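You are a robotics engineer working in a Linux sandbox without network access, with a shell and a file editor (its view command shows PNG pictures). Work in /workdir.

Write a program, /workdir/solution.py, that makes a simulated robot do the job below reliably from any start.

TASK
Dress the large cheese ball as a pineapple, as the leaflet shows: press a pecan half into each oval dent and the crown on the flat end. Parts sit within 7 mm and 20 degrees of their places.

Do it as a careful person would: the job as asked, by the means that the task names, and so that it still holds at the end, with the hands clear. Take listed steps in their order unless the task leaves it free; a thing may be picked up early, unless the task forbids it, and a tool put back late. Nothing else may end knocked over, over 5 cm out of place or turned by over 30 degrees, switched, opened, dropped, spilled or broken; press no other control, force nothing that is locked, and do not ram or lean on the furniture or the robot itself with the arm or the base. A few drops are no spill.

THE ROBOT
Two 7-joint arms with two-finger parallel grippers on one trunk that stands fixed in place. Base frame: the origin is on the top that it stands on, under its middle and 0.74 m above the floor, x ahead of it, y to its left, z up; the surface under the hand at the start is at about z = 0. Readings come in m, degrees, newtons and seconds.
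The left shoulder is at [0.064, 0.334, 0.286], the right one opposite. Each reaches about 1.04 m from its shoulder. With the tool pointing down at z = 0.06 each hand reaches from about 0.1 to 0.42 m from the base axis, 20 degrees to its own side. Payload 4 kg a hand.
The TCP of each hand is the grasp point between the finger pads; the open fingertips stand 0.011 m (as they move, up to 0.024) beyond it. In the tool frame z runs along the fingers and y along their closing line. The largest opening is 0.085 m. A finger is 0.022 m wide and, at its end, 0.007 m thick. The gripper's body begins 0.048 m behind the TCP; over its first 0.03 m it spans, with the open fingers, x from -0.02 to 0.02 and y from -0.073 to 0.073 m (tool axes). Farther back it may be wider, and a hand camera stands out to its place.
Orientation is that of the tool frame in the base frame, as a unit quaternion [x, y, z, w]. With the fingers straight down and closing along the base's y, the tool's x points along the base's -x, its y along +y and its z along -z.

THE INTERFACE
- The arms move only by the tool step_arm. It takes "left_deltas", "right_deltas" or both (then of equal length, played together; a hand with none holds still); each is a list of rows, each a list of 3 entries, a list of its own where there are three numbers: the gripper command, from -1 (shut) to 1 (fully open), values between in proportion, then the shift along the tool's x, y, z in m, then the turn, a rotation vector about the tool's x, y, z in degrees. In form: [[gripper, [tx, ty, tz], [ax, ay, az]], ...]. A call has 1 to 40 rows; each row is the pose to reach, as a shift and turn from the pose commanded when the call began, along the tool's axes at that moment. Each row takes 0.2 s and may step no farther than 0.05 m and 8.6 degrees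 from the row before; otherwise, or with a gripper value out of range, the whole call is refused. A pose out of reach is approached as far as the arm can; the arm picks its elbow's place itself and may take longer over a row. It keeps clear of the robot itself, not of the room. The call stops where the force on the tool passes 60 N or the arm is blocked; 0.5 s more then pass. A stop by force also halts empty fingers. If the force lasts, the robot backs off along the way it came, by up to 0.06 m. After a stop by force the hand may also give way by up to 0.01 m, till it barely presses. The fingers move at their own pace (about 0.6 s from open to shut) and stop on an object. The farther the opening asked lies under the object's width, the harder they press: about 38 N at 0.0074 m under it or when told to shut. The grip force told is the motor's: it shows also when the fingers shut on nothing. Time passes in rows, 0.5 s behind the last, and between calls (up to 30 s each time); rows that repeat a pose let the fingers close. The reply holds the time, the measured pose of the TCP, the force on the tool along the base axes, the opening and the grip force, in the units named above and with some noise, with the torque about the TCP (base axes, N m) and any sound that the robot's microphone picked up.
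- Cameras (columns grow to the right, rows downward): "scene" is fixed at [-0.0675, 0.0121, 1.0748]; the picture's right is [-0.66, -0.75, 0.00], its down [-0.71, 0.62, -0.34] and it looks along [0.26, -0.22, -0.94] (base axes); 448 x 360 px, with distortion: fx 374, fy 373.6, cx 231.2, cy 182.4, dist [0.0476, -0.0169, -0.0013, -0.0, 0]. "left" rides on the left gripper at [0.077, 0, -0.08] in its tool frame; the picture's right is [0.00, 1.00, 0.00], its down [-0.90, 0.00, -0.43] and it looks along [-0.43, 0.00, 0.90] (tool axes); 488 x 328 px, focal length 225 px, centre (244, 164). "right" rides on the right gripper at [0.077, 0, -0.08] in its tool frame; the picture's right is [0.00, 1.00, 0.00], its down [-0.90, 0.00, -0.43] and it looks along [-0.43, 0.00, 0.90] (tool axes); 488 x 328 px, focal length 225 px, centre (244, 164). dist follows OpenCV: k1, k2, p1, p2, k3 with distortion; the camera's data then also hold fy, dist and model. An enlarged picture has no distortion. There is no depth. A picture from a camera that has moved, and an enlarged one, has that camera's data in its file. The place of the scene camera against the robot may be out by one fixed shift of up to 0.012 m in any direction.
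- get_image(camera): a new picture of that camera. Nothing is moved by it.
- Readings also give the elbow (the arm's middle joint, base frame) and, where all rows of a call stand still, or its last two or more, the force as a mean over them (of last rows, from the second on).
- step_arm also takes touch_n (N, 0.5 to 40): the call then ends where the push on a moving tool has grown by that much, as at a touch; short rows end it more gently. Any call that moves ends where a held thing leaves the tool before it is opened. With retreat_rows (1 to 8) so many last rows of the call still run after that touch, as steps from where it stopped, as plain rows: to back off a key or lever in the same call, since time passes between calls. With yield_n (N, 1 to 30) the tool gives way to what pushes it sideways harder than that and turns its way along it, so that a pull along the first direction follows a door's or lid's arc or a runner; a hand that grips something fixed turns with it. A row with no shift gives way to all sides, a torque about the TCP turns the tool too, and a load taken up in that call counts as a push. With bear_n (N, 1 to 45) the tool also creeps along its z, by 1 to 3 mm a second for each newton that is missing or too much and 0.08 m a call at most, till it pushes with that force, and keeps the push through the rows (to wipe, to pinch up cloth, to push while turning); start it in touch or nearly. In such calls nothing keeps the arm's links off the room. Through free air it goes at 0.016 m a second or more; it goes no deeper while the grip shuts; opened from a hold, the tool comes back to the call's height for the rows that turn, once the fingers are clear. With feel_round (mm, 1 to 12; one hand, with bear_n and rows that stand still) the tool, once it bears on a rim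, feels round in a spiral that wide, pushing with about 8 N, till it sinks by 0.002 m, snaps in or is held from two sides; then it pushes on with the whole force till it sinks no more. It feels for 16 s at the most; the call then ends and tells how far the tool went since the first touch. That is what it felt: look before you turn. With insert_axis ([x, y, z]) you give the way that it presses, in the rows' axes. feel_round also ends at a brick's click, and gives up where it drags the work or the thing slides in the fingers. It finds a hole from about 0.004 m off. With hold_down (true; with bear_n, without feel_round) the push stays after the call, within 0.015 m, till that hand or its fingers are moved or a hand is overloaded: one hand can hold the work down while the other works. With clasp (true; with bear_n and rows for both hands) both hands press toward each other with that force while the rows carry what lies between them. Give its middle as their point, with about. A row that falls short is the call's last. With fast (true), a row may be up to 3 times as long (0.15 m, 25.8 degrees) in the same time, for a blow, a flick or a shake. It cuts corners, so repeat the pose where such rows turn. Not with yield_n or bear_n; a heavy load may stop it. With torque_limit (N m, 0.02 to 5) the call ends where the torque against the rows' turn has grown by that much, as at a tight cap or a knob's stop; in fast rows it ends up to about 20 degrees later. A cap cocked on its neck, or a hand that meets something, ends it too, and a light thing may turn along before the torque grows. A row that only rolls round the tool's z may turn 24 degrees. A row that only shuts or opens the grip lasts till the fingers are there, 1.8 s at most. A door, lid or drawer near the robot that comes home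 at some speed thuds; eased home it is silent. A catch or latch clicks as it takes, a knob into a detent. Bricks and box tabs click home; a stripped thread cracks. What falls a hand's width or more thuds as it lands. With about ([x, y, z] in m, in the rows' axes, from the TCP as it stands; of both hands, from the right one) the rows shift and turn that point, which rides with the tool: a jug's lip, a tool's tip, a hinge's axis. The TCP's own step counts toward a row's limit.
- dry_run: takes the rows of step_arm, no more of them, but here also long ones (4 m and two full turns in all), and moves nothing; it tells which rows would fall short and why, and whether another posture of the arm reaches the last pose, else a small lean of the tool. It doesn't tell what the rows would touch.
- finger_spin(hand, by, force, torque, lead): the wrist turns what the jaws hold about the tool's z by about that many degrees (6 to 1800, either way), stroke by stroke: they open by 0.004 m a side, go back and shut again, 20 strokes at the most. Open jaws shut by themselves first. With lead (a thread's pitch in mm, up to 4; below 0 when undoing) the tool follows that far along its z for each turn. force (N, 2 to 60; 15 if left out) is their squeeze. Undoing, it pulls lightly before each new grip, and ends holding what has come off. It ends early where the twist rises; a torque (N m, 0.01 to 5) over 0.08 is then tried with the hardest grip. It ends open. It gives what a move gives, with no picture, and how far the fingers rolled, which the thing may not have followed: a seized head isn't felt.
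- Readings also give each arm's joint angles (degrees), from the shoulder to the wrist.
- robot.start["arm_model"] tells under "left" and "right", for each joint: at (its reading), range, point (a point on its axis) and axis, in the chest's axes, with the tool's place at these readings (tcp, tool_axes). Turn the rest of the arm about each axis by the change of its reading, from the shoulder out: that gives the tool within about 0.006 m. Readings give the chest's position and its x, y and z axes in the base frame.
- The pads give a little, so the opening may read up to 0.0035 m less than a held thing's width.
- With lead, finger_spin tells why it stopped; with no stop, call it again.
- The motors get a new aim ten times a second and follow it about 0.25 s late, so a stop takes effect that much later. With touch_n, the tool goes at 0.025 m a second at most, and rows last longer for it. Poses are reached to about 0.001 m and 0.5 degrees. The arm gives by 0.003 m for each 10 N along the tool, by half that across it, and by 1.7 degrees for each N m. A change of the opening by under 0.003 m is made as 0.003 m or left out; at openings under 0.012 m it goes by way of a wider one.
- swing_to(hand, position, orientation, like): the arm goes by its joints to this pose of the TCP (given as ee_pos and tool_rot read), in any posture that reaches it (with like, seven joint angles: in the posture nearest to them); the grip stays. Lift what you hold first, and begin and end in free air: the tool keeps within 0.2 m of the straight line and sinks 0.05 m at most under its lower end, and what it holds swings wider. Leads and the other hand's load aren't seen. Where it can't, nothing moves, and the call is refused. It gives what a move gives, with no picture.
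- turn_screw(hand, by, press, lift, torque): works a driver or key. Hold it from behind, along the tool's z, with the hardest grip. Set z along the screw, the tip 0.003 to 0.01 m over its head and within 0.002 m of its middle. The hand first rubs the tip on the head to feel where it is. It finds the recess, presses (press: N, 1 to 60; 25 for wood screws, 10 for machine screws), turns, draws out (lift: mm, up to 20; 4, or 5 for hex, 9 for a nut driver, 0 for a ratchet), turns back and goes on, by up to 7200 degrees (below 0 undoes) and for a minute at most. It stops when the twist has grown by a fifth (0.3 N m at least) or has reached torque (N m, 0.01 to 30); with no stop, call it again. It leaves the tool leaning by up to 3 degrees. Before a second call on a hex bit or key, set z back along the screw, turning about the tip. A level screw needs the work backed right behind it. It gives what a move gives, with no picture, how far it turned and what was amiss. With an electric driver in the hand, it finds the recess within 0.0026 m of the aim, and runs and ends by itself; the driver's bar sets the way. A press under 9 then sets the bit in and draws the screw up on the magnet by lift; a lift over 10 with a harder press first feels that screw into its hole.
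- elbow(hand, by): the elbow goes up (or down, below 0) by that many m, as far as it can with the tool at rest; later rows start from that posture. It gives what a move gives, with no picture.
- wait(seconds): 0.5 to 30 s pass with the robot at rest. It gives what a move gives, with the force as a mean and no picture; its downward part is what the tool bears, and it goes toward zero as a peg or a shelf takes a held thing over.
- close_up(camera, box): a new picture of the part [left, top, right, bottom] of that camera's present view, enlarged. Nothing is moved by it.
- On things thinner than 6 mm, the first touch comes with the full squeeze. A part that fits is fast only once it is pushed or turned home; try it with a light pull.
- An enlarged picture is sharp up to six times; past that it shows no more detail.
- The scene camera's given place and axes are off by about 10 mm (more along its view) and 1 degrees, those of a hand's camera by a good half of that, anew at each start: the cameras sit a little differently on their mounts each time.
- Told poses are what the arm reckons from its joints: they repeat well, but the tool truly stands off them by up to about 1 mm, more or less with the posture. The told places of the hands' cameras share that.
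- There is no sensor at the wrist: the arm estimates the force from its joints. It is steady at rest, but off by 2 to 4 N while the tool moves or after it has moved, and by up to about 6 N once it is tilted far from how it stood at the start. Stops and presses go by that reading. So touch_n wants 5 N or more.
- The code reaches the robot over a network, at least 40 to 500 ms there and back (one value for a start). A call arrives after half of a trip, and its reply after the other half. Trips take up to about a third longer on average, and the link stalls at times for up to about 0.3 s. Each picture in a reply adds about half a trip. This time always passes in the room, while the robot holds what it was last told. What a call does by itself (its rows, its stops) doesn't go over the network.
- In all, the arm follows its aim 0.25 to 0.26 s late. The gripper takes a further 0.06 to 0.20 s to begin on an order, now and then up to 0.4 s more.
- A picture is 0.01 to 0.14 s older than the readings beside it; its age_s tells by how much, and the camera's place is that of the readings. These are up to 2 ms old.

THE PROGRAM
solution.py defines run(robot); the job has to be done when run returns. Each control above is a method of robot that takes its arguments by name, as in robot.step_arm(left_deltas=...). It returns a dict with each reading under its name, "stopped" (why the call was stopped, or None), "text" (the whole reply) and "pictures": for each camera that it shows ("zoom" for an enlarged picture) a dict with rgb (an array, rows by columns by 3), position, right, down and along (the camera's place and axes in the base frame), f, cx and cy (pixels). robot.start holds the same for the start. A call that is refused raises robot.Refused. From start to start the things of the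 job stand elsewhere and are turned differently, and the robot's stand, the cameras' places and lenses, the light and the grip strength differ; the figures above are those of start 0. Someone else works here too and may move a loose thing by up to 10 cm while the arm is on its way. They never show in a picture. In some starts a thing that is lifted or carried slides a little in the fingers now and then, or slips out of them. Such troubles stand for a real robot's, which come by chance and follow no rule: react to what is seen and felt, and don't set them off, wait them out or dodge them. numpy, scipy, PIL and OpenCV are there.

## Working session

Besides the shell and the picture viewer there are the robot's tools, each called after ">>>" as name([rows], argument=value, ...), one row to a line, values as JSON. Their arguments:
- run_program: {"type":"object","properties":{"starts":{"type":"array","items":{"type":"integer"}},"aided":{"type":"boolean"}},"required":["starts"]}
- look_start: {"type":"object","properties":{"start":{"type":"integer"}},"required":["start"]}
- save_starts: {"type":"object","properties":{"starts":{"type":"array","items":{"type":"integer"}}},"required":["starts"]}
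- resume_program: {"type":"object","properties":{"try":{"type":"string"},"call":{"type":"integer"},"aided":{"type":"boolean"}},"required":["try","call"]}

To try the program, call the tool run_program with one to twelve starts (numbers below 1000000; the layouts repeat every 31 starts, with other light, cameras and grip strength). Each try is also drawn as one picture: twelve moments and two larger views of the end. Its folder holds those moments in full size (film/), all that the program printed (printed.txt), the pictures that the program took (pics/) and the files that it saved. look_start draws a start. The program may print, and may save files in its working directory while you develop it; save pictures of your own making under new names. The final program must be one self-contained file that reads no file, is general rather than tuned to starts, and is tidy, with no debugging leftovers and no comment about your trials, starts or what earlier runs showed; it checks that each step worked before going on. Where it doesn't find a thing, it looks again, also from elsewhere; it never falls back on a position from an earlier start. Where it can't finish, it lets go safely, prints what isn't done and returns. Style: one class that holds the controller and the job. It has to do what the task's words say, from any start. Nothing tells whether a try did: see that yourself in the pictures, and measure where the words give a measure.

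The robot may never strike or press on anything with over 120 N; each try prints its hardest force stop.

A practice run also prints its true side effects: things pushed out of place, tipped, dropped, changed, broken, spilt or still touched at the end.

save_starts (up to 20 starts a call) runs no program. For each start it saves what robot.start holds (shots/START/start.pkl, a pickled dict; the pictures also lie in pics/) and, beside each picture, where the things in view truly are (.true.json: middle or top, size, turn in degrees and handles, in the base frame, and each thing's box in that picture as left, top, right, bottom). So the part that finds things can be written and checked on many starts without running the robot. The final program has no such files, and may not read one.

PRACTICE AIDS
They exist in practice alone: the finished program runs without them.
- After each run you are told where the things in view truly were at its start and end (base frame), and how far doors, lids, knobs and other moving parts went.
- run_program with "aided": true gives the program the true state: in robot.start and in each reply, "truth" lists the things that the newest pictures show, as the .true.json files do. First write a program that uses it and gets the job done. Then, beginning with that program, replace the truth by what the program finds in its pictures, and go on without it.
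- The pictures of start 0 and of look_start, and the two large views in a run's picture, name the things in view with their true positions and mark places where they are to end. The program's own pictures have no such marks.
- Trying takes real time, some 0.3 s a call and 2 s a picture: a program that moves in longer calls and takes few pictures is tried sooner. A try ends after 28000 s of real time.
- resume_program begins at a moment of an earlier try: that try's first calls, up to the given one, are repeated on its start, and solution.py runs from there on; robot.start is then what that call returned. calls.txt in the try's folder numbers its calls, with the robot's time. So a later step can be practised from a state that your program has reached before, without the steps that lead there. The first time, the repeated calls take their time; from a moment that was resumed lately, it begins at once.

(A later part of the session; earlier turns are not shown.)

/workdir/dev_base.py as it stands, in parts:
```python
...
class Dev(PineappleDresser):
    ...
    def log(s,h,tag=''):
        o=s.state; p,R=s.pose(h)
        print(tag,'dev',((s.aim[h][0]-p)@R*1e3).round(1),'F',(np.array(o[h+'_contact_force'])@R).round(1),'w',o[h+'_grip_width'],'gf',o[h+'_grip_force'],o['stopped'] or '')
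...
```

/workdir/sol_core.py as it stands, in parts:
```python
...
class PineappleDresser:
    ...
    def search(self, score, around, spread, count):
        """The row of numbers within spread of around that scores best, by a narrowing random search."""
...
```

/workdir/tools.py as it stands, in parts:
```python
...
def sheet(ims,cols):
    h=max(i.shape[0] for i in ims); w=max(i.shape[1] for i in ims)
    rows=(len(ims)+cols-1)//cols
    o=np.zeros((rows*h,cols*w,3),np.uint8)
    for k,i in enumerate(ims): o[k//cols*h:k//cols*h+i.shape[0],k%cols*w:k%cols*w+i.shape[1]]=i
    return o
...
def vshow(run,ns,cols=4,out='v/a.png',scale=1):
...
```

>>> run_program(starts=[0,1,3,6,7,8,9,11,12,14,26,28], aided=true)

```text
start 0: the program ran to its end; ended at 1092 s after 776 calls; force stops 0; side effects: none; picture: runs/055_start0/film.png
truly, at the start (base frame, m): large cheese ball middle [0.361, -0.223, 0.029], turned -92.0 degrees; pecan half middle [0.399, -0.002, 0.005], turned -148.0 degrees; pecan half middle [0.337, -0.458, 0.013], turned 23.0 degrees; pecan half middle [0.371, 0.065, 0.009], turned -85.0 degrees; pecan half middle [0.166, -0.213, 0.005], turned -157.0 degrees; pecan half middle [0.448, 0.013, 0.005], turned 107.0 degrees; pecan half middle [0.503, -0.594, 0.005], turned -155.0 degrees; pecan half middle [0.415, 0.065, 0.005], turned 32.0 degrees; pecan half middle [0.504, -0.276, 0.005], turned -28.0 degrees; pecan half middle [0.359, 0.248, 0.005], turned 56.0 degrees; pecan half middle [0.5, -0.023, 0.005], turned 40.0 degrees; pecan half middle [0.188, -0.01, 0.005], turned 31.0 degrees; pecan half middle [0.37, -0.524, 0.013], turned -26.0 degrees; pineapple crown middle [0.498, -0.497, 0.05], turned 180.0 degrees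; pecan board middle [0.344, -0.548, 0.004], turned -99.0 degrees; leaflet middle [0.636, -0.21, 0.133], turned -90.0 degrees
truly, at the end (base frame, m): large cheese ball middle [0.361, -0.222, 0.029], turned -92.0 degrees; pecan half middle [0.399, -0.002, 0.005], turned -148.0 degrees; pecan half middle [0.337, -0.458, 0.013], turned 23.0 degrees; pecan half middle [0.284, -0.147, 0.014], turned 76.0 degrees; pecan half middle [0.166, -0.213, 0.005], turned -157.0 degrees; pecan half middle [0.448, 0.013, 0.005], turned 107.0 degrees; pecan half middle [0.415, -0.197, 0.045], turned -93.0 degrees; pecan half middle [0.31, -0.193, 0.045], turned -91.0 degrees; pecan half middle [0.504, -0.276, 0.005], turned -28.0 degrees; pecan half middle [0.362, -0.196, 0.061], turned 88.0 degrees; pecan half middle [0.127, -0.407, 0.005], turned -128.0 degrees; pecan half middle [0.5, -0.023, 0.005], turned 40.0 degrees; pecan half middle [0.188, -0.01, 0.005], turned 31.0 degrees; pecan half middle [0.416, -0.153, 0.042], turned 94.0 degrees; pineapple crown middle [0.358, -0.322, 0.054], turned 148.0 degrees; pecan board middle [0.344, -0.548, 0.004], turned -99.0 degrees

start 1: the program ran to its end; ended at 1035 s after 688 calls; force stops 0; side effects: none; picture: runs/055_start1/film.png
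truly, at the start (base frame, m): large cheese ball middle [0.375, -0.21, 0.029], turned -90.0 degrees; pecan half middle [0.158, -0.129, 0.005], turned 64.0 degrees; pecan half middle [0.193, -0.576, 0.005], turned 174.0 degrees; pecan half middle [0.495, 0.14, 0.005], turned 52.0 degrees; pecan half middle [0.572, -0.474, 0.005], turned -88.0 degrees; pecan half middle [0.213, -0.121, 0.005], turned -14.0 degrees; pecan half middle [0.309, -0.706, 0.005], turned -74.0 degrees; pecan half middle [0.261, 0.075, 0.013], turned 71.0 degrees; pecan half middle [0.188, -0.253, 0.005], turned -95.0 degrees; pecan half middle [0.322, 0.073, 0.013], turned 143.0 degrees; pecan half middle [0.499, -0.104, 0.005], turned 82.0 degrees; pecan half middle [0.468, -0.607, 0.005], turned -30.0 degrees; pecan half middle [0.428, 0.24, 0.005], turned -180.0 degrees; pecan half middle [0.356, -0.555, 0.013], turned -49.0 degrees; pineapple crown middle [0.473, -0.508, 0.05], turned -117.0 degrees; leaflet middle [0.624, -0.215, 0.133], turned -91.0 degrees
truly, at the end (base frame, m): large cheese ball middle [0.376, -0.21, 0.029], turned -90.0 degrees; pecan half middle [0.158, -0.129, 0.005], turned 64.0 degrees; pecan half middle [0.193, -0.576, 0.005], turned 174.0 degrees; pecan half middle [0.375, -0.184, 0.061], turned 90.0 degrees; pecan half middle [0.572, -0.474, 0.005], turned -88.0 degrees; pecan half middle [0.213, -0.121, 0.005], turned -14.0 degrees; pecan half middle [0.428, -0.185, 0.045], turned 89.0 degrees; pecan half middle [0.428, -0.144, 0.043], turned -84.0 degrees; pecan half middle [0.188, -0.253, 0.005], turned -95.0 degrees; pecan half middle [0.323, -0.141, 0.042], turned 84.0 degrees; pecan half middle [0.178, -0.369, 0.005], turned 1.0 degrees; pecan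 half middle [0.499, -0.104, 0.005], turned 82.0 degrees; pecan half middle [0.468, -0.607, 0.005], turned -30.0 degrees; pecan half middle [0.323, -0.185, 0.045], turned 92.0 degrees; pecan half middle [0.356, -0.555, 0.013], turned -49.0 degrees; pineapple crown middle [0.374, -0.325, 0.032], turned -144.0 degrees

start 3: the program ran to its end; ended at 1271 s after 701 calls; force stops 0; side effects: none; picture: runs/055_start3/film.png
truly, at the start (base frame, m): large cheese ball middle [0.275, -0.21, 0.029], turned -90.0 degrees; pecan half middle [0.127, -0.085, 0.005], turned -48.0 degrees; pecan half middle [0.297, -0.562, 0.013], turned 124.0 degrees; pecan half middle [0.144, 0.249, 0.009], turned 103.0 degrees; pecan half middle [0.227, -0.501, 0.013], turned 154.0 degrees; pecan half middle [-0.001, -0.396, 0.005], turned -12.0 degrees; pecan half middle [0.419, 0.07, 0.005], turned -153.0 degrees; pecan half middle [0.119, -0.27, 0.005], turned -87.0 degrees; pecan half middle [0.161, 0.043, 0.009], turned 0.0 degrees; pecan half middle [0.315, 0.008, 0.005], turned -7.0 degrees; pecan half middle [0.405, -0.422, 0.005], turned 156.0 degrees; pecan half middle [0.47, 0.063, 0.005], turned 96.0 degrees; pecan half middle [0.41, -0.233, 0.005], turned 31.0 degrees; pineapple crown middle [0.498, -0.555, 0.05], turned -20.0 degrees; leaflet middle [0.544, -0.21, 0.133], turned -91.0 degrees; pecan board middle [0.222, -0.542, 0.004], turned -93.0 degrees
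truly, at the end (base frame, m): large cheese ball middle [0.279, -0.209, 0.029], turned -88.0 degrees; pecan half middle [0.127, -0.085, 0.005], turned -48.0 degrees; pecan half middle [0.297, -0.562, 0.013], turned 124.0 degrees; pecan half middle [0.144, 0.249, 0.009], turned 103.0 degrees; pecan half middle [0.227, -0.501, 0.013], turned 154.0 degrees; pecan half middle [0.278, -0.184, 0.061], turned -88.0 degrees; pecan half middle [-0.001, -0.396, 0.005], turned -12.0 degrees; pecan half middle [0.322, -0.066, 0.016], turned -108.0 degrees; pecan half middle [0.119, -0.27, 0.005], turned -87.0 degrees; pecan half middle [0.191, -0.187, 0.015], turned 87.0 degrees; pecan half middle [0.358, -0.183, 0.013], turned 88.0 degrees; pecan half middle [0.354, -0.134, 0.014], turned 106.0 degrees; pecan half middle [0.405, -0.422, 0.005], turned 156.0 degrees; pecan half middle [0.386, -0.103, 0.005], turned 160.0 degrees; pecan half middle [0.41, -0.233, 0.005], turned 31.0 degrees; pineapple crown middle [0.277, -0.309, 0.054], turned -26.0 degrees

start 6: the program ran to its end; ended at 982 s after 739 calls; force stops 0; side effects: none; picture: runs/055_start6/film.png
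truly, at the start (base frame, m): large cheese ball middle [0.364, -0.215, 0.029], turned -92.0 degrees; pecan half middle [0.311, 0.234, 0.005], turned 55.0 degrees; pecan half middle [0.123, -0.387, 0.005], turned 3.0 degrees; pecan half middle [0.433, 0.017, 0.005], turned -12.0 degrees; pecan half middle [0.466, -0.586, 0.005], turned 122.0 degrees; pecan half middle [0.508, 0.219, 0.005], turned -83.0 degrees; pecan half middle [0.487, -0.446, 0.005], turned -56.0 degrees; pecan half middle [0.209, 0.034, 0.013], turned -145.0 degrees; pecan half middle [0.497, -0.159, 0.005], turned -86.0 degrees; pecan half middle [0.3, 0.147, 0.013], turned -38.0 degrees; pecan half middle [0.441, -0.436, 0.005], turned 79.0 degrees; pecan half middle [0.502, 0.025, 0.005], turned -146.0 degrees; pecan half middle [0.344, -0.566, 0.013], turned -131.0 degrees; pecan half middle [0.485, 0.111, 0.005], turned 85.0 degrees; pecan half middle [0.182, -0.33, 0.005], turned -179.0 degrees; pineapple crown middle [0.567, -0.478, 0.05], turned 58.0 degrees
truly, at the end (base frame, m): large cheese ball middle [0.366, -0.214, 0.029], turned -91.0 degrees; pecan half middle [0.279, -0.188, 0.015], turned -94.0 degrees; pecan half middle [0.123, -0.387, 0.005], turned 3.0 degrees; pecan half middle [0.441, -0.146, 0.017], turned -73.0 degrees; pecan half middle [0.508, 0.219, 0.005], turned -83.0 degrees; pecan half middle [0.487, -0.446, 0.005], turned -56.0 degrees; pecan half middle [0.367, -0.189, 0.061], turned -93.0 degrees; pecan half middle [0.455, -0.187, 0.015], turned -88.0 degrees; pecan half middle [0.441, -0.436, 0.005], turned 79.0 degrees; pecan half middle [0.502, 0.025, 0.005], turned -146.0 degrees; pecan half middle [0.344, -0.566, 0.013], turned -131.0 degrees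; pecan half middle [0.316, -0.143, 0.042], turned -97.0 degrees; pecan half middle [0.182, -0.33, 0.005], turned -179.0 degrees; pineapple crown middle [0.36, -0.315, 0.052], turned -88.0 degrees; pecan board middle [0.34, -0.53, 0.004], turned -90.0 degrees; leaflet middle [0.646, -0.191, 0.133], turned -91.0 degrees

start 7: the program ran to its end; ended at 1127 s after 742 calls; force stops 0; side effects: none; picture: runs/055_start7/film.png
truly, at the start (base frame, m): large cheese ball middle [0.349, -0.163, 0.029], turned -92.0 degrees; pecan half middle [0.276, 0.054, 0.005], turned -166.0 degrees; pecan half middle [0.305, -0.439, 0.013], turned 132.0 degrees; pecan half middle [0.216, 0.265, 0.011], turned 68.0 degrees; pecan half middle [0.115, -0.519, 0.005], turned 35.0 degrees; pecan half middle [0.375, 0.169, 0.005], turned -169.0 degrees; pecan half middle [0.202, -0.298, 0.005], turned -137.0 degrees; pecan half middle [0.122, -0.088, 0.005], turned 76.0 degrees; pecan half middle [0.224, -0.565, 0.013], turned -7.0 degrees; pecan half middle [0.436, 0.052, 0.005], turned 96.0 degrees; pecan half middle [0.342, -0.532, 0.013], turned -66.0 degrees; pecan half middle [0.229, 0.18, 0.013], turned 70.0 degrees; pecan half middle [0.243, -0.638, 0.005], turned 17.0 degrees; pecan half middle [0.271, 0.253, 0.013], turned 171.0 degrees; pecan half middle [0.426, -0.458, 0.005], turned 149.0 degrees; pineapple crown middle [0.446, -0.564, 0.05], turned -98.0 degrees
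truly, at the end (base frame, m): large cheese ball middle [0.346, -0.164, 0.029], turned -93.0 degrees; pecan half middle [0.276, 0.054, 0.005], turned -166.0 degrees; pecan half middle [0.305, -0.439, 0.013], turned 132.0 degrees; pecan half middle [0.269, -0.088, 0.015], turned 69.0 degrees; pecan half middle [0.115, -0.519, 0.005], turned 35.0 degrees; pecan half middle [0.263, -0.136, 0.015], turned 86.0 degrees; pecan half middle [0.202, -0.298, 0.005], turned -137.0 degrees; pecan half middle [0.119, -0.087, 0.005], turned 75.0 degrees; pecan half middle [0.224, -0.565, 0.013], turned -7.0 degrees; pecan half middle [0.435, -0.104, 0.016], turned 69.0 degrees; pecan half middle [0.342, -0.532, 0.013], turned -66.0 degrees; pecan half middle [0.348, -0.137, 0.061], turned 87.0 degrees; pecan half middle [0.243, -0.638, 0.005], turned 17.0 degrees; pecan half middle [0.436, -0.148, 0.016], turned -122.0 degrees; pecan half middle [0.426, -0.458, 0.005], turned 149.0 degrees; pineapple crown middle [0.346, -0.264, 0.054], turned 149.0 degrees

start 8: the program ran to its end; ended at 1064 s after 767 calls; force stops 0; side effects: dress pecan0 broken; dress pecan4 broken; picture: runs/055_start8/film.png
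truly, at the start (base frame, m): large cheese ball middle [0.342, -0.159, 0.029], turned -80.0 degrees; pecan half middle [0.297, 0.227, 0.013], turned 7.0 degrees; pecan half middle [0.456, -0.453, 0.005], turned 12.0 degrees; pecan half middle [0.484, 0.12, 0.005], turned -171.0 degrees; pecan half middle [0.384, 0.179, 0.005], turned -64.0 degrees; pecan half middle [0.272, -0.404, 0.013], turned 164.0 degrees; pecan half middle [0.364, 0.335, 0.005], turned -164.0 degrees; pecan half middle [0.236, -0.667, 0.005], turned -172.0 degrees; pecan half middle [0.527, 0.226, 0.005], turned -5.0 degrees; pecan half middle [0.446, -0.4, 0.005], turned 71.0 degrees; pecan half middle [0.149, -0.216, 0.005], turned -153.0 degrees; pecan half middle [0.281, -0.593, 0.009], turned 2.0 degrees; pecan half middle [0.183, -0.103, 0.005], turned 71.0 degrees; pineapple crown middle [0.383, -0.475, 0.05], turned -56.0 degrees; pecan board middle [0.271, 0.153, 0.004], turned -92.0 degrees; leaflet middle [0.598, -0.176, 0.133], turned -90.0 degrees
truly, at the end (base frame, m): large cheese ball middle [0.341, -0.158, 0.029], turned -81.0 degrees; pecan half middle [0.407, -0.073, 0.014], turned 102.0 degrees; pecan half middle [0.456, -0.453, 0.005], turned 12.0 degrees; pecan half middle [0.396, -0.073, 0.024], turned -71.0 degrees; pecan half middle [0.259, -0.151, 0.013], turned -74.0 degrees; pecan half middle [0.272, -0.404, 0.013], turned 164.0 degrees; pecan half middle [0.337, -0.132, 0.061], turned -81.0 degrees; pecan half middle [0.42, -0.118, 0.014], turned -76.0 degrees; pecan half middle [0.446, -0.4, 0.005], turned 71.0 degrees; pecan half middle [0.25, -0.1, 0.015], turned 88.0 degrees; pecan half middle [0.183, -0.103, 0.005], turned 71.0 degrees; pineapple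 crown middle [0.365, -0.277, 0.036], turned -171.0 degrees; leaflet middle [0.598, -0.176, 0.133], turned -90.0 degrees; pecan board middle [0.235, -0.493, 0.004], turned -90.0 degrees

start 9: the program ran to its end; ended at 1117 s after 800 calls; force stops 0; side effects: none; picture: runs/055_start9/film.png
truly, at the start (base frame, m): large cheese ball middle [0.275, -0.21, 0.029], turned -90.0 degrees; pecan half middle [0.113, -0.148, 0.005], turned 123.0 degrees; pecan half middle [0.058, -0.533, 0.005], turned -80.0 degrees; pecan half middle [0.119, -0.202, 0.005], turned 125.0 degrees; pecan half middle [0.258, -0.618, 0.011], turned -137.0 degrees; pecan half middle [0.344, 0.048, 0.005], turned 76.0 degrees; pecan half middle [0.132, -0.577, 0.005], turned 143.0 degrees; pecan half middle [0.079, 0.191, 0.005], turned -92.0 degrees; pecan half middle [-0.02, -0.307, 0.005], turned -64.0 degrees; pecan half middle [0.051, -0.152, 0.005], turned 89.0 degrees; pecan half middle [0.289, -0.681, 0.005], turned 25.0 degrees; pecan half middle [0.249, 0.06, 0.013], turned -146.0 degrees; pecan half middle [0.047, -0.205, 0.005], turned 161.0 degrees; pecan half middle [0.462, 0.037, 0.005], turned 8.0 degrees; pecan half middle [0.184, -0.452, 0.013], turned 79.0 degrees; pineapple crown middle [0.391, -0.575, 0.05], turned 20.0 degrees
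truly, at the end (base frame, m): large cheese ball middle [0.277, -0.208, 0.029], turned -89.0 degrees; pecan half middle [0.113, -0.148, 0.005], turned 123.0 degrees; pecan half middle [0.058, -0.533, 0.005], turned -80.0 degrees; pecan half middle [0.119, -0.202, 0.005], turned 125.0 degrees; pecan half middle [0.356, -0.133, 0.015], turned -78.0 degrees; pecan half middle [0.195, -0.14, 0.015], turned -86.0 degrees; pecan half middle [0.132, -0.577, 0.005], turned 143.0 degrees; pecan half middle [0.277, -0.184, 0.061], turned 91.0 degrees; pecan half middle [-0.02, -0.307, 0.005], turned -64.0 degrees; pecan half middle [0.051, -0.152, 0.005], turned 89.0 degrees; pecan half middle [0.363, -0.18, 0.015], turned 107.0 degrees; pecan half middle [0.249, 0.06, 0.013], turned -146.0 degrees; pecan half middle [0.047, -0.205, 0.005], turned 161.0 degrees; pecan half middle [0.19, -0.185, 0.015], turned -94.0 degrees; pecan half middle [0.184, -0.451, 0.013], turned 79.0 degrees; pineapple crown middle [0.276, -0.309, 0.053], turned -2.0 degrees

start 11: the program ran to its end; ended at 1356 s after 796 calls; force stops 0; side effects: none; picture: runs/055_start11/film.png
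truly, at the start (base frame, m): large cheese ball middle [0.383, -0.127, 0.029], turned -90.0 degrees; pecan half middle [0.218, -0.129, 0.005], turned -164.0 degrees; pecan half middle [0.208, -0.21, 0.005], turned 5.0 degrees; pecan half middle [0.196, 0.012, 0.005], turned 155.0 degrees; pecan half middle [0.279, -0.506, 0.009], turned 179.0 degrees; pecan half middle [0.33, 0.183, 0.013], turned 165.0 degrees; pecan half middle [0.508, -0.397, 0.005], turned 84.0 degrees; pecan half middle [0.355, 0.388, 0.005], turned -66.0 degrees; pecan half middle [0.253, -0.562, 0.005], turned 102.0 degrees; pecan half middle [0.142, -0.028, 0.005], turned -149.0 degrees; pecan half middle [0.173, -0.457, 0.005], turned -59.0 degrees; pecan half middle [0.342, 0.231, 0.013], turned -134.0 degrees; pecan half middle [0.512, -0.34, 0.005], turned -101.0 degrees; pecan half middle [0.482, 0.172, 0.005], turned -146.0 degrees; pecan half middle [0.337, -0.463, 0.013], turned 4.0 degrees; pineapple crown middle [0.591, -0.397, 0.05], turned 101.0 degrees
truly, at the end (base frame, m): large cheese ball middle [0.381, -0.127, 0.029], turned -91.0 degrees; pecan half middle [0.218, -0.129, 0.005], turned -164.0 degrees; pecan half middle [0.208, -0.21, 0.005], turned 5.0 degrees; pecan half middle [0.45, -0.045, 0.017], turned -84.0 degrees; pecan half middle [0.279, -0.506, 0.009], turned 179.0 degrees; pecan half middle [0.465, -0.058, 0.015], turned -89.0 degrees; pecan half middle [0.508, -0.397, 0.005], turned 84.0 degrees; pecan half middle [0.381, -0.102, 0.061], turned -91.0 degrees; pecan half middle [0.467, -0.102, 0.015], turned -87.0 degrees; pecan half middle [0.142, -0.028, 0.005], turned -149.0 degrees; pecan half middle [0.173, -0.457, 0.005], turned -59.0 degrees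; pecan half middle [0.219, -0.305, 0.005], turned 90.0 degrees; pecan half middle [0.512, -0.34, 0.005], turned -101.0 degrees; pecan half middle [0.301, -0.103, 0.013], turned 86.0 degrees; pecan half middle [0.337, -0.463, 0.013], turned 4.0 degrees; pineapple crown middle [0.383, -0.249, 0.035], turned 2.0 degrees

start 12: the program ran to its end; ended at 1186 s after 681 calls; force stops 0; side effects: none; picture: runs/055_start12/film.png
truly, at the start (base frame, m): large cheese ball middle [0.396, -0.216, 0.029], turned -96.0 degrees; pecan half middle [0.25, 0.164, 0.013], turned 155.0 degrees; pecan half middle [0.426, -0.439, 0.009], turned -102.0 degrees; pecan half middle [0.335, 0.076, 0.013], turned -50.0 degrees; pecan half middle [0.329, -0.702, 0.005], turned -10.0 degrees; pecan half middle [0.186, -0.067, 0.005], turned 175.0 degrees; pecan half middle [0.159, -0.238, 0.005], turned 111.0 degrees; pecan half middle [0.346, 0.024, 0.013], turned 116.0 degrees; pecan half middle [0.155, -0.535, 0.005], turned -24.0 degrees; pecan half middle [0.461, 0.058, 0.005], turned 94.0 degrees; pecan half middle [0.214, -0.303, 0.005], turned 67.0 degrees; pecan half middle [0.225, 0.258, 0.005], turned 94.0 degrees; pecan half middle [0.165, -0.616, 0.005], turned -25.0 degrees; pecan half middle [0.392, 0.147, 0.005], turned 172.0 degrees; pecan half middle [0.25, -0.523, 0.009], turned -138.0 degrees; pineapple crown middle [0.577, -0.489, 0.05], turned 108.0 degrees
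truly, at the end (base frame, m): large cheese ball middle [0.395, -0.214, 0.029], turned -98.0 degrees; pecan half middle [0.25, 0.164, 0.013], turned 155.0 degrees; pecan half middle [0.426, -0.439, 0.009], turned -102.0 degrees; pecan half middle [0.335, 0.076, 0.013], turned -50.0 degrees; pecan half middle [0.485, -0.144, 0.015], turned 95.0 degrees; pecan half middle [0.186, -0.067, 0.005], turned 175.0 degrees; pecan half middle [0.159, -0.238, 0.005], turned 111.0 degrees; pecan half middle [0.346, 0.024, 0.013], turned 116.0 degrees; pecan half middle [0.155, -0.535, 0.005], turned -24.0 degrees; pecan half middle [0.347, -0.18, 0.045], turned 83.0 degrees; pecan half middle [0.214, -0.303, 0.005], turned 67.0 degrees; pecan half middle [0.45, -0.194, 0.046], turned 80.0 degrees; pecan half middle [0.353, -0.137, 0.042], turned -104.0 degrees; pecan half middle [0.398, -0.189, 0.061], turned -99.0 degrees; pineapple crown middle [0.385, -0.315, 0.051], turned -13.0 degrees; pecan board middle [0.34, -0.53, 0.004], turned -90.0 degrees

start 14: the program ran to its end; ended at 1030 s after 771 calls; force stops 0; side effects: none; picture: runs/055_start14/film.png
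truly, at the start (base frame, m): large cheese ball middle [0.401, -0.231, 0.029], turned -89.0 degrees; pecan half middle [0.193, -0.153, 0.005], turned -12.0 degrees; pecan half middle [0.247, -0.282, 0.005], turned -18.0 degrees; pecan half middle [0.257, -0.097, 0.005], turned -130.0 degrees; pecan half middle [0.471, -0.455, 0.005], turned 40.0 degrees; pecan half middle [0.48, 0.021, 0.005], turned -71.0 degrees; pecan half middle [0.337, -0.491, 0.013], turned 165.0 degrees; pecan half middle [0.34, 0.181, 0.01], turned 52.0 degrees; pecan half middle [0.615, -0.51, 0.005], turned -28.0 degrees; pecan half middle [0.22, 0.03, 0.013], turned 30.0 degrees; pecan half middle [0.34, 0.272, 0.005], turned -150.0 degrees; pecan half middle [0.311, 0.118, 0.013], turned -131.0 degrees; pecan half middle [0.399, -0.621, 0.013], turned -178.0 degrees; pineapple crown middle [0.551, -0.449, 0.05], turned -80.0 degrees; leaflet middle [0.632, -0.175, 0.133], turned -95.0 degrees; pecan board middle [0.345, -0.542, 0.004], turned -89.0 degrees
truly, at the end (base frame, m): large cheese ball middle [0.396, -0.23, 0.029], turned -92.0 degrees; pecan half middle [0.193, -0.153, 0.005], turned -12.0 degrees; pecan half middle [0.247, -0.282, 0.005], turned -18.0 degrees; pecan half middle [0.257, -0.097, 0.005], turned -130.0 degrees; pecan half middle [0.471, -0.455, 0.005], turned 40.0 degrees; pecan half middle [0.48, 0.021, 0.005], turned -71.0 degrees; pecan half middle [0.181, -0.241, 0.005], turned -45.0 degrees; pecan half middle [0.317, -0.157, 0.015], turned -105.0 degrees; pecan half middle [0.397, -0.204, 0.061], turned 88.0 degrees; pecan half middle [0.474, -0.153, 0.014], turned -93.0 degrees; pecan half middle [0.31, -0.205, 0.015], turned 103.0 degrees; pecan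 half middle [0.485, -0.205, 0.015], turned -77.0 degrees; pineapple crown middle [0.396, -0.332, 0.051], turned 120.0 degrees; pecan board middle [0.345, -0.542, 0.004], turned -89.0 degrees; leaflet middle [0.632, -0.175, 0.133], turned -95.0 degrees

start 26: the program ran to its end; ended at 986 s after 703 calls; force stops 0; side effects: none; picture: runs/055_start26/film.png
truly, at the start (base frame, m): large cheese ball middle [0.272, -0.049, 0.029], turned 15.0 degrees; pecan half middle [0.429, 0.201, 0.005], turned -79.0 degrees; pecan half middle [0.319, -0.409, 0.013], turned 9.0 degrees; pecan half middle [0.491, 0.134, 0.005], turned -170.0 degrees; pecan half middle [0.417, -0.319, 0.005], turned -128.0 degrees; pecan half middle [0.272, 0.152, 0.013], turned 162.0 degrees; pecan half middle [0.36, -0.453, 0.013], turned -143.0 degrees; pecan half middle [0.384, 0.209, 0.013], turned 77.0 degrees; pecan half middle [0.551, -0.328, 0.005], turned -126.0 degrees; pecan half middle [0.179, 0.318, 0.005], turned -51.0 degrees; pecan half middle [0.47, -0.373, 0.005], turned -158.0 degrees; pecan half middle [0.512, -0.131, 0.005], turned 149.0 degrees; pecan half middle [0.391, -0.233, 0.005], turned 161.0 degrees; pecan half middle [0.345, 0.251, 0.013], turned -126.0 degrees; pecan half middle [0.47, -0.48, 0.005], turned 70.0 degrees; pineapple crown middle [0.615, -0.425, 0.05], turned -8.0 degrees
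truly, at the end (base frame, m): large cheese ball middle [0.272, -0.05, 0.029], turned 15.0 degrees; pecan half middle [0.22, -0.142, 0.013], turned -177.0 degrees; pecan half middle [0.319, -0.409, 0.013], turned 9.0 degrees; pecan half middle [0.246, -0.057, 0.061], turned -164.0 degrees; pecan half middle [0.417, -0.319, 0.005], turned -128.0 degrees; pecan half middle [0.272, 0.152, 0.013], turned 162.0 degrees; pecan half middle [0.268, -0.137, 0.014], turned -172.0 degrees; pecan half middle [0.384, 0.209, 0.013], turned 77.0 degrees; pecan half middle [0.191, -0.019, 0.043], turned 21.0 degrees; pecan half middle [0.179, 0.318, 0.005], turned -51.0 degrees; pecan half middle [0.512, -0.131, 0.005], turned 149.0 degrees; pecan half middle [0.451, -0.267, 0.005], turned 163.0 degrees; pecan half middle [0.345, 0.251, 0.013], turned -126.0 degrees; pecan half middle [0.23, -0.008, 0.046], turned -166.0 degrees; pineapple crown middle [0.369, -0.021, 0.052], turned 80.0 degrees; leaflet middle [0.645, -0.066, 0.133], turned -91.0 degrees

start 28: the program ran to its end; ended at 1239 s after 725 calls; force stops 0; side effects: none; picture: runs/055_start28/film.png
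truly, at the start (base frame, m): large cheese ball middle [0.302, -0.063, 0.029], turned 94.0 degrees; pecan half middle [0.388, 0.444, 0.005], turned 170.0 degrees; pecan half middle [0.332, -0.522, 0.005], turned -15.0 degrees; pecan half middle [0.182, 0.203, 0.013], turned -87.0 degrees; pecan half middle [0.29, -0.28, 0.009], turned -179.0 degrees; pecan half middle [0.235, 0.326, 0.013], turned 170.0 degrees; pecan half middle [0.344, -0.399, 0.013], turned 76.0 degrees; pecan half middle [0.325, 0.31, 0.013], turned -61.0 degrees; pecan half middle [0.447, -0.099, 0.005], turned 72.0 degrees; pecan half middle [0.45, 0.118, 0.005], turned -115.0 degrees; pecan half middle [0.24, -0.429, 0.013], turned -136.0 degrees; pecan half middle [0.197, 0.154, 0.009], turned 95.0 degrees; pecan half middle [0.118, -0.194, 0.005], turned -78.0 degrees; pecan half middle [0.392, 0.278, 0.005], turned -100.0 degrees; pecan half middle [0.432, -0.285, 0.005], turned -47.0 degrees; pineapple crown middle [0.428, -0.353, 0.05], turned -11.0 degrees
truly, at the end (base frame, m): large cheese ball middle [0.302, -0.063, 0.029], turned 94.0 degrees; pecan half middle [0.304, -0.091, 0.061], turned 94.0 degrees; pecan half middle [0.356, -0.085, 0.045], turned 95.0 degrees; pecan half middle [0.183, 0.205, 0.013], turned -87.0 degrees; pecan half middle [0.29, -0.28, 0.009], turned -179.0 degrees; pecan half middle [0.236, 0.329, 0.013], turned 170.0 degrees; pecan half middle [0.359, -0.128, 0.042], turned 88.0 degrees; pecan half middle [0.273, 0.29, 0.013], turned -66.0 degrees; pecan half middle [0.447, -0.099, 0.005], turned 72.0 degrees; pecan half middle [0.45, 0.118, 0.005], turned -115.0 degrees; pecan half middle [0.24, -0.429, 0.013], turned -136.0 degrees; pecan half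 middle [0.195, 0.153, 0.009], turned 82.0 degrees; pecan half middle [0.255, -0.137, 0.042], turned -80.0 degrees; pecan half middle [0.252, -0.094, 0.045], turned 93.0 degrees; pecan half middle [0.432, -0.285, 0.005], turned -47.0 degrees; pineapple crown middle [0.295, 0.04, 0.049], turned 164.0 degrees
```

```bash
cd /workdir; cat > mon3.py <<'E'
import sys,re,glob,numpy as np,collections
S=collections.defaultdict(list)
for f in sorted(glob.glob('runs/%s_*/log.txt'%sys.argv[1])):
    state=list('----'); seq=''; cur=None; F=0
    for l in open(f):
        if 'PRESS_CROWN' in l: p=l.split(); cur=(p[-3],p[-1]); seq+=' v%s/%s'%cur
        if '   press ' in l: F=float(l.split(':')[-1]) if ':' in l else 0
        if 'lay_in' in l and 'True' not in l: seq+='r'
        if 'CROWN O' in l and cur:
            on='ON' in l.split('CROWN')[1]; seq+='+' if on else '-'; S['v'+cur[0]].append(on); S['slant'+cur[1]].append(on); S['F%d'%F].append(on); cur=None
        m=re.search(r'mon (\S+) ([Ox?]{4})',l)
        if m:
            tag,s=m.groups(); had=state.count('O')
            ch=[i for i in range(4) if state[i]=='O' and s[i]=='x']
            for i in range(4):
                if s[i]=='O' or i in ch: state[i]=s[i]
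            if tag.startswith('pl'): seq+=' '+tag[6:]+('' if tag=='placed0' or state[int(tag[6:])-10]=='O' else '?')
            if tag=='tap': seq+=' t'
            if had: S['loss '+tag.rstrip('0123')].append(bool(ch))
            if ch: seq+='[%s%d@%.0f]'%(tag[0],len(ch),F)
    print(f[9:-8],seq)
print({k:'%d/%d'%(sum(v),len(v)) for k,v in sorted(S.items())})
E
python3 mon3.py 055;  grep -h Setback runs/055*/log.txt | sed 's/[0-9.]\+/N/g' | cut -c1-110 | sort | uniq -c | sort -rn; grep -E "===|lay_in|Setback|   in |press|mon" runs/055_start8/log.txt | cut -c1-150 | sed -n '/dent 10/,/firm/p' | head -70
```

```text
start0  0 10 11r 12r 13 t t t t t t v2/30[a1@3]- v0/60+ v1/30+ v2/60- v0/60+ v1/30+ v2/60- v0/60- v1/60- v2/60
start1  0 10 11 12 13 t t t t t t v0/30+ v1/45- v2/60+ v0/30+ v1/60+ v2/30+ v0/60+ v1/30+ v2/60
start11  0 10 11rrrrrrrr 12?[p1@4] 13? t t t t t t v0/30- v1/60+ v2/60- v0/60- v1/60- v2/60[a1@4]- v0/30+ v1/60
start12  0 10 11r 12r 13 t t t t t t v2/30[a1@5]+ v0/60+ v1/60+ v2/60+ v0/60- v1/60- v2/60+ v0/60
start14  0 10 11 12r 13 t t t t t t v1/30- v2/60- v0/60- v1/60- v2/60- v0/45- v1/45[a4@5]- v2/60- v0/30- v1/60
start26  0 10 11 12r 13 t t t t t t v2/45- v0/60- v1/60- v2/60[a1@3]+ v0/60- v1/60+ v2/60+ v0/60[a1@4]- v1/60
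start28  0 10 11 12 13 t t t t t t v0/45+ v1/45+ v2/45- v0/60+ v1/45- v2/75+ v0/60+ v1/60
start3  0r 10r 11 12 13? t t t t t t v1/45[a1@3]- v2/90- v0/45[a2@4]- v1/60- v2/45+ v0/30+ v1/30- v2/45
start6  0 10r 11 12 13 t t t t t t v2/30[a1@3]- v0/60[a2@5]+ v1/60+ v2/30+ v0/60+ v1/30- v2/45+ v0/60+ v1/30+ v2/60
start7  0 10 11 12 13 t t t t t t v2/45+ v0/60- v1/45+ v2/60+ v0/60+ v1/60+ v2/30+ v0/60[a4@5]- v1/45+ v2/60
start8  0 10 11r 12 13 t t t t t t v1/30- v2/60- v0/45[a3@3]- v1/60-[b1@4] v2/60+ v0/45- v1/60- v2/60- v0/45+ v1/60
start9  0 10 11 12rr 13 t t t t t t v0/30+ v1/30[a1@4]+ v2/30+ v0/75- v1/60[a3@4]+ v2/30- v0/60- v1/60- v2/30+ v0/30
{'F2': '14/38', 'F3': '17/27', 'F4': '13/25', 'F5': '5/8', 'loss after': '14/87', 'loss before': '1/88', 'loss placed': '1/36', 'loss tap': '0/72', 'slant30': '16/25', 'slant45': '8/18', 'slant60': '24/52', 'slant75': '1/2', 'slant90': '0/1', 'v0': '17/34', 'v1': '15/32', 'v2': '17/32'}
      5 Setback: it slipped out of the fingersN
      2 Setback: the pecan does not lie well in its dentN
      2 Setback: the fingers closed on nothingN
      1 Setback: the right hand did not arrive: stopped in row N (right hand): the held thing left the tool; the comma
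      1 Setback: the fingers met somethingN
      1 Setback: no pecan shows between the fingersN
[130 c80 p30] === dent 10
[166 c104 p35]    press left True lean 0 F0 -1.6 3.7:-0.1 2.0:1.9 1.3:0.7 0.8:1.4 -0.1:2.5 -0.1:2.2 -0.6:4.3
[169 c107 p37]    lay_in 10 True [2.4 2.1] [2.8 1.9] w 0.0189
[172 c110 p38]    in 10 True err [-0.3  1.7  0. ] yaw 0 mis 0.44 gr 0.193 TRUE err [-2.  3.  0.] yaw 0 tilt -1
[172 c113 p41]       mon placed10 O??? ball [0.342, -0.16] -80.0
[172 c113 p41] === dent 11
[217 c139 p46]    press left True lean 0 F0 -1.1 3.8:0.5 2.5:-0.2 1.4:0.2 0.5:-0.3 0.3:0.6 0.3:0.6 0.2:2.6
[219 c142 p48]    lay_in 11 True [ 1.3 -1.2] [ 1.7 -1.4] w 0.017
[222 c145 p49]    in 11 True err [ 0.3 -1.1  0. ] yaw -0 mis 0.74 gr 0.187 TRUE err [-1. -2. -0.] yaw -0 tilt -1
[222 c148 p52]       mon placed11 OO?? ball [0.342, -0.16] -80.0
[222 c148 p52] === dent 12
[267 c174 p57]    press left True lean 0 F0 -1.8 1.7:-1.1 0.3:-0.4 -0.1:-2.2 -0.2:-2.2 -0.7:1.5 -0.7:1.8 -0.7:2.6
[270 c177 p59]    lay_in 12 True [2.1 1.8] [1.1 2.7] w 0.0178
[272 c180 p60]    in 12 False  TRUE err [-7. 40. -4.] yaw -13 tilt 116
Setback: the pecan does not lie well in its dent.
[282 c189 p66] === dent 12
[321 c213 p71]    press left True lean 0 F0 -2.4 2.2:1.9 1.3:0.6 0.8:0.9 0.5:0.9 -0.7:0.4 -0.7:0.3 -0.9:3.5
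[328 c219 p73]    lay_in 12 False [1.4 1.2] [1.  2.9] w 0.0159
[343 c230 p73]    press left True lean 0 F0 -2.5 1.3:-0.0 0.8:-0.2 -0.0:0.6 0.1:0.4 -1.5:0.7 -1.6:0.5 -1.5:3.6
[346 c233 p75]    lay_in 12 True [1.3 1.7] [1.6 1.7] w 0.02
[349 c236 p76]    in 12 True err [-0.5  1.7  0. ] yaw -1 mis 0.21 gr 0.193 TRUE err [-2.  2.  0.] yaw -0 tilt -1
[349 c239 p79]       mon placed12 OOO? ball [0.342, -0.159] -80.0
[349 c239 p79] === dent 13
[394 c267 p84]    press left True lean 0 F0 -0.1 2.2:-0.7 1.5:-0.2 0.7:-0.5 0.0:-1.3 0.1:0.1 -0.1:2.1 -0.1:3.7
[397 c270 p86]    lay_in 13 True [ 1.6 -1. ] [ 1.3 -1. ] w 0.02
[399 c273 p87]    in 13 True err [-0.2 -0.9  0. ] yaw 1 mis 0.22 gr 0.155 TRUE err [-1. -1. -0.] yaw 0 tilt -1
[399 c276 p90]       mon placed13 OOOO ball [0.342, -0.159] -80.0
[399 c276 p90] === firm 0
```

```bash
cd /workdir
grep -E "===|  ->|take|lifted|lay_in|Setback" runs/055_start8/log.txt | cut -c1-140 | head -36; for s in 0 1 3 6 7 8 9 11 12 14 26 28; do echo -n "$s: "; grep -E "lifted" runs/055_start$s/log.txt | awk '{print $(NF-2)"/"$NF}' | grep "^0.0[012]" | sed 's/0\.0//' | tr '\n' ' '; echo; done; grep -h "side effects" -r runs/052*/printed.txt | head
```

```text
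[63 c33 p18] === dent 0
[72 c38 p21]    -> [0.3635 0.3345 0.0046] yaw 15 tilt 0 flat True mis 0.20 [0.119 0.117] true ([0.364, 0.335, 0.005], -164.0, 0)
[72 c38 p21] take left cost 0.0 gap 0.0060 w 0.0181 tilt 0 clear 0.060 
    lifted dev [-0.6  0.   0.4] F [-1.4 -2.8  2.1] w 0.0163 gf 21.3 
[109 c61 p25]    lay_in 0 True [0.5 0.3] [0.5 0.2] w 0.0204
[130 c80 p30] === dent 10
[137 c85 p33]    -> [0.5274 0.2254 0.0046] yaw -5 tilt 0 flat True mis 0.27 [0.095 0.071] true ([0.527, 0.226, 0.005], -5.0, 0)
[137 c85 p33] take left cost 0.0 gap 0.0060 w 0.0181 tilt 0 clear 0.060 
    lifted dev [ 0.5 -0.1  0.4] F [0.4 0.8 2.1] w 0.0144 gf 20.3 
[169 c107 p37]    lay_in 10 True [2.4 2.1] [2.8 1.9] w 0.0189
[172 c113 p41] === dent 11
[184 c119 p44]    -> [0.3838 0.1788 0.0047] yaw 117 tilt 0 flat True mis 0.28 [0.11  0.082] true ([0.384, 0.179, 0.005], -64.0, 0)
[184 c119 p44] take left cost 0.0 gap 0.0060 w 0.0181 tilt 0 clear 0.060 
    lifted dev [ 0.  -0.7  0. ] F [ 2.3 -0.8  1.2] w 0.0129 gf 17.3 
[219 c142 p48]    lay_in 11 True [ 1.3 -1.2] [ 1.7 -1.4] w 0.017
[222 c148 p52] === dent 12
[233 c154 p55]    -> [0.2968 0.2266 0.0127] yaw 6 tilt 0 flat True mis 0.39 [0.115 0.108] true ([0.297, 0.227, 0.013], 7.0, 0)
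[233 c154 p55] take left cost 0.0 gap 0.0060 w 0.0181 tilt 0 clear 0.068 
    lifted dev [-0.1  0.2  0. ] F [-1.  -0.8  1.5] w 0.0133 gf 16.3 
[270 c177 p59]    lay_in 12 True [2.1 1.8] [1.1 2.7] w 0.0178
Setback: the pecan does not lie well in its dent.
[282 c189 p66] === dent 12
[289 c194 p69]    -> [0.4841 0.1199 0.0046] yaw 9 tilt 0 flat True mis 0.21 [0.079 0.12 ] true ([0.484, 0.12, 0.005], -171.0, 0)
[289 c194 p69] take left cost 0.0 gap 0.0060 w 0.0181 tilt 0 clear 0.050 
    lifted dev [-0.5 -0.2  0.1] F [ 0.8 -2.3  1.9] w 0.0159 gf 20.5 
[328 c219 p73]    lay_in 12 False [1.4 1.2] [1.  2.9] w 0.0159
[346 c233 p75]    lay_in 12 True [1.3 1.7] [1.6 1.7] w 0.02
[349 c239 p79] === dent 13
[357 c245 p82]    -> [ 0.1485 -0.2167  0.0045] yaw 26 tilt 0 flat True mis 0.22 [0.135 0.175] true ([0.149, -0.216, 0.005], -153.0, 0)
[357 c245 p82] take left cost 0.0 gap 0.0060 w 0.0181 tilt 0 clear 0.025 
    lifted dev [ 0.2 -0.1  0.2] F [0.1 1.5 2.2] w 0.0159 gf 21.8 
[397 c270 p86]    lay_in 13 True [ 1.6 -1. ] [ 1.3 -1. ] w 0.02
[399 c276 p90] === firm 0
[424 c296 p96] === firm 0
[441 c313 p102] === firm 0
[459 c331 p108] === firm 0
0: 151/22.7 148/21.3 148/22.5 144/19.7 263/18.9 144/22.4 
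1: 156/24.8 163/17.7 151/24.7 163/17.5 163/15.5 
3: 14/14.2 273/16.3 164/16.7 14/14.4 164/17.5 164/16.7 164/17.1 
6: 168/16.9 164/18.1 164/18.1 164/18.2 164/18.6 
7: 165/19.6 165/19.6 159/20.9 165/20.3 165/20.1 159/21.5 
8: 163/21.3 144/20.3 129/17.3 133/16.3 159/20.5 159/21.8 
9: 163/17.1 156/15.3 16/17.5 163/13.4 163/17.2 163/18.2 
11: 143/25.5 136/25.8 147/25.4 136/23.8 141/25.9 141/27.2 143/25.1 
12: 164/17.5 164/16.2 14/14.4 164/16.3 164/17.0 
14: 167/21.3 164/21.4 164/21.0 164/21.6 164/20.7 16/16.5 
26: 152/15.0 156/15.0 156/17.6 16/18.6 156/17.3 
28: 155/24.7 158/25.4 165/24.5 165/17.7 158/23.6 
```

```bash
cd /workdir && for d in runs/05[1-5]*; do echo -n "${d#runs/}: "; grep -E "lifted" $d/log.txt | awk '$(NF-2)<0.0146 && $(NF-2)>0.01 {printf "%.1f/%s ", $(NF-2)*1000,$NF}'; echo; done | grep -v ": $"; cat dev8.py | head -70
```

```text
051_start0: 14.4/20.6 13.7/20.7 14.4/22.2 14.0/20.6 14.0/20.6 14.0/21.0 14.0/22.0 
051_start13: 13.9/21.2 14.5/19.5 14.5/20.4 13.9/19.2 13.9/21.4 13.5/21.5 13.5/20.6 13.9/21.2 14.5/20.7 14.5/21.6 13.9/20.4 13.9/23.0 13.9/22.8 
052_start13: 13.5/20.4 
053_start13: 13.9/21.3 
054_start13: 13.9/18.4 14.5/20.2 
055_start0: 14.4/19.7 14.4/22.4 
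055_start11: 14.3/25.5 13.6/25.8 13.6/23.8 14.1/25.9 14.1/27.2 14.3/25.1 
055_start12: 14.0/14.4 
055_start3: 14.0/14.2 14.0/14.4 
055_start8: 14.4/20.3 12.9/17.3 13.3/16.3 
import random
class X(D):
    keep=False
    def fetch(s,index):
        for k in range(12):
            try:
                plans=s.seating_plans(index); hands=[p['hand'] for p in plans]
                s.tried.append(s.choose_pecan(index,hands)); pecan=s.inspect(PECAN,s.tried[-1]); s.tried[-1]=pecan['pose'][0]
                plan=pecan['flat'] and pecan['pose'][1][2,2]>.99 and s.taking_plan(pecan,s.plain_grips(),hands)
                if not plan: continue
                s.take(plan,pecan,True); h=plan['hand']; plan=s.seating_plan(h,index); s.go(plan); return h,plan
            except Setback as e:
                print(e); s.attempt(s.recover)
                if s.held: s.attempt(s.put_down)
    def where(s,h,index):
        dent,place=s.on_ball(DENTS[index]),s.pecan_place(index)
        v=s.photo(h,place[0],.028); per=s.scale(v,place[0]); m=s.smoothed(v['kinds']==NUT,.8*per,.8*per)
        n,lab,st,mid=cv2.connectedComponentsWithStats(m)
        if n<2: return None
        k=1+np.argmax(st[1:,4]); ray=s.rays(v,mid[k]); e=s.eye(v)[0]; nn=dent[1][:,2]
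        X=e+ray*((place[0]-e)@nn)/(ray@nn); s.lastv=v
        return ((X-dent[0])@dent[1])[:2]*1e3
    def trials(s,index,strategies,count):
        h,plan=s.fetch(index); hover,tool=plan['poses']; dent=s.on_ball(DENTS[index]); n=dent[1][:,2]; R=tool[1]
        s.say('TRIALS',index,h,'lean',plan['lean']); s.held=None
        down=-np.sign(dent[1][2,1]); off=np.zeros(3); OPEN=.0225
        at=lambda mm,o=None:(tool[0]+n*mm/1000+(off if o is None else o),R)
        F=lambda:np.array(s.state[h+'_contact_force'])@dent[1]
        def mv(mm,**k): s.glide(h,at(mm),within=.012,**{'rest':3,**k})
        def grip(o,rest=4): s.glide(h,opening=o,rest=rest,within=.012)
        def press(f):
            mv(5); mv(3.5); f0=F(); z=2.2
            while z>-3.5:
                mv(z)
                if (F()-f0)[2]>f and z<1.6: break
                z-=.7
            return z,F()-f0
        bag=[]
        for trial in range(count):
            if not bag: bag=random.sample(strategies,len(strategies))
            name=bag.pop(); kind,soft,f=name
            off[:]=0
            if soft: mv(5); grip(soft/1000)
            if kind=='drop': mv(5); mv(1.6); z,df=1.6,F()*0
            else: z,df=press(f)
            w,gf=s.state[h+'_grip_width'],s.state[h+'_grip_force']; zm=(s.pose(h)[0]-tool[0])@n*1e3
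            p0=s.where(h,index)
            if kind in('quick','drop'): grip(OPEN)
            elif kind=='push': z-=1; s.glide(h,at(z),opening=OPEN,step=.0004,rest=3,within=.012)
            elif kind=='slow':
                for o in (.0125,.016,.019,OPEN):
                    if o>s.opening[h]+.002: grip(o,3)
            elif kind=='unload': z+=.3*df[2]+.3; mv(z); grip(OPEN)
            elif kind=='relax': grip(.0135); z-=.7; mv(z); grip(OPEN)
            p1=s.where(h,index); s.state=s.robot.wait(seconds=1.5); p2=s.where(h,index)
            if p0 is None or p1 is None or p2 is None: s.say('LOST'); break
            if trial<6: cv2.imwrite('t%d_%d.png'%(index,trial),cv2.cvtColor(s.robot.pic['rgb'],cv2.COLOR_RGB2BGR))
            s.say('T %s/%s/%s'%name,'d%d'%index,'z %.1f zm %.1f'%(z,zm),'F',df.round(1),'w %.1f gf %.0f'%(w*1e3,gf),'p0',p0.round(1),'slid %.2f %.2f'%(down*(p1-p0)[1],down*(p2-p0)[1]),'dx %.2f'%(p2-p0)[0])
            if trial==0: x0=p0[0]
            off[:]=dent[1][:,0]*np.clip(p2[0]-x0,-4,4)/1000
            mv(.3,rest=2); grip(.0091); mv(6,rest=1)
            if not s.is_holding(h): s.say('LOST grip'); break
        grip(OPEN); s.withdraw(h,hover)
STR=[('drop',0,0),('quick',0,2.5),('quick',0,5),('quick',13.5,2.5),('quick',16,2),('push',0,2.5),('slow',0,2.5),('unload',0,4),('relax',0,2.5)]
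def run(robot):
    so=sys.stdout; sys.stdout=open('log.txt','w'); d=X(robot)
    try:
        d.get_bearings(); d.attempt(d.calibrate)
        for index in (12,11):
            try: d.trials(index,STR,27)
```

```bash
cd /workdir && for d in runs/052*; do echo "# $d"; grep "\] T " $d/log.txt | awk '{for(i=1;i<=NF;i++) if($i=="w") printf "%s:%s/%s ", $5, $(i+1), $(i+3)}' | sed 's#quick/##g; s#[a-z]*/0/[0-9.]*:##g; s#0/[0-9.]*:##g' | fold -w 200; echo; grep LOST $d/log.txt; done; python3 - <<'E'
from tools import *
vshow('055_start8',[1],cols=1) if False else None
import glob
print(len(glob.glob('/workdir/runs/055_start8/pics/*')), sorted(glob.glob('/workdir/runs/055_start8/pics/*'))[90:96])
E
```

```text
# runs/052_start1
15.6/25 16.3/17 16.3/16 16.3/15 16/2:16.3/2 
[106 c55 p23] LOST grip
# runs/052_start13
15.2/23 14.9/21 14.9/23 14.9/21 14.9/19 14.9/21 14.9/22 13.5/2.5:13.9/1 16/2:15.5/0 13.5/20 13.5/20 13.5/20 13.5/2.5:14.5/1 13.9/21 13.5/16 16/2:15.5/0 13.5/17 13.5/17 13.5/17 13.5/19 13.5/17 13.5/21 
13.5/20 13.5/20 13.5/18 13.5/2.5:14.5/1 16/2:15.5/0 16/2:15.5/0 13.5/2.5:14.5/2 13.5/17 13.5/17 13.5/21 13.5/17 13.5/18 13.5/17 13.5/18 
[299 c197 p47] LOST grip
# runs/052_start26
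15.6/15 15.6/17 15.6/16 15.6/17 13.5/2.5:16.0/6 15.6/16 16/2:16.4/1 16.0/17 15.6/16 15.6/15 16/2:16.4/0 15.6/17 15.6/16 15.6/16 13.5/2.5:16.0/7 15.6/16 15.6/16 15.6/16 15.6/17 16/2:16.4/1 16.0/16 15.6
/16 15.6/16 13.5/2.5:16.0/6 15.6/16 15.6/17 15.6/16 15.6/15 
496 ['/workdir/runs/055_start8/pics/139_zoom.json', '/workdir/runs/055_start8/pics/139_zoom.png', '/workdir/runs/055_start8/pics/142_zoom.json', '/workdir/runs/055_start8/pics/142_zoom.png', '/workdir/runs/055_start8/pics/145_zoom.json', '/workdir/runs/055_start8/pics/145_zoom.png']
```

```bash
cd /workdir && python3 - <<'E'
from tools import *
import glob
fs=sorted(glob.glob('/workdir/runs/055_start8/pics/*zoom.png'))
def near(c):
    return min(fs,key=lambda f:abs(int(f.split('/')[-1][:3])-c))
ims=[]
for c in (119,139,142,145,180,236):
    f=near(c); im=cv2.imread(f); cv2.putText(im,f.split('/')[-1],(5,25),0,.8,(0,0,255),2); ims.append(cv2.resize(im,(440,296)))
cv2.imwrite('v/a.png',sheet(ims,3))
E
```

```text
(no output)
```

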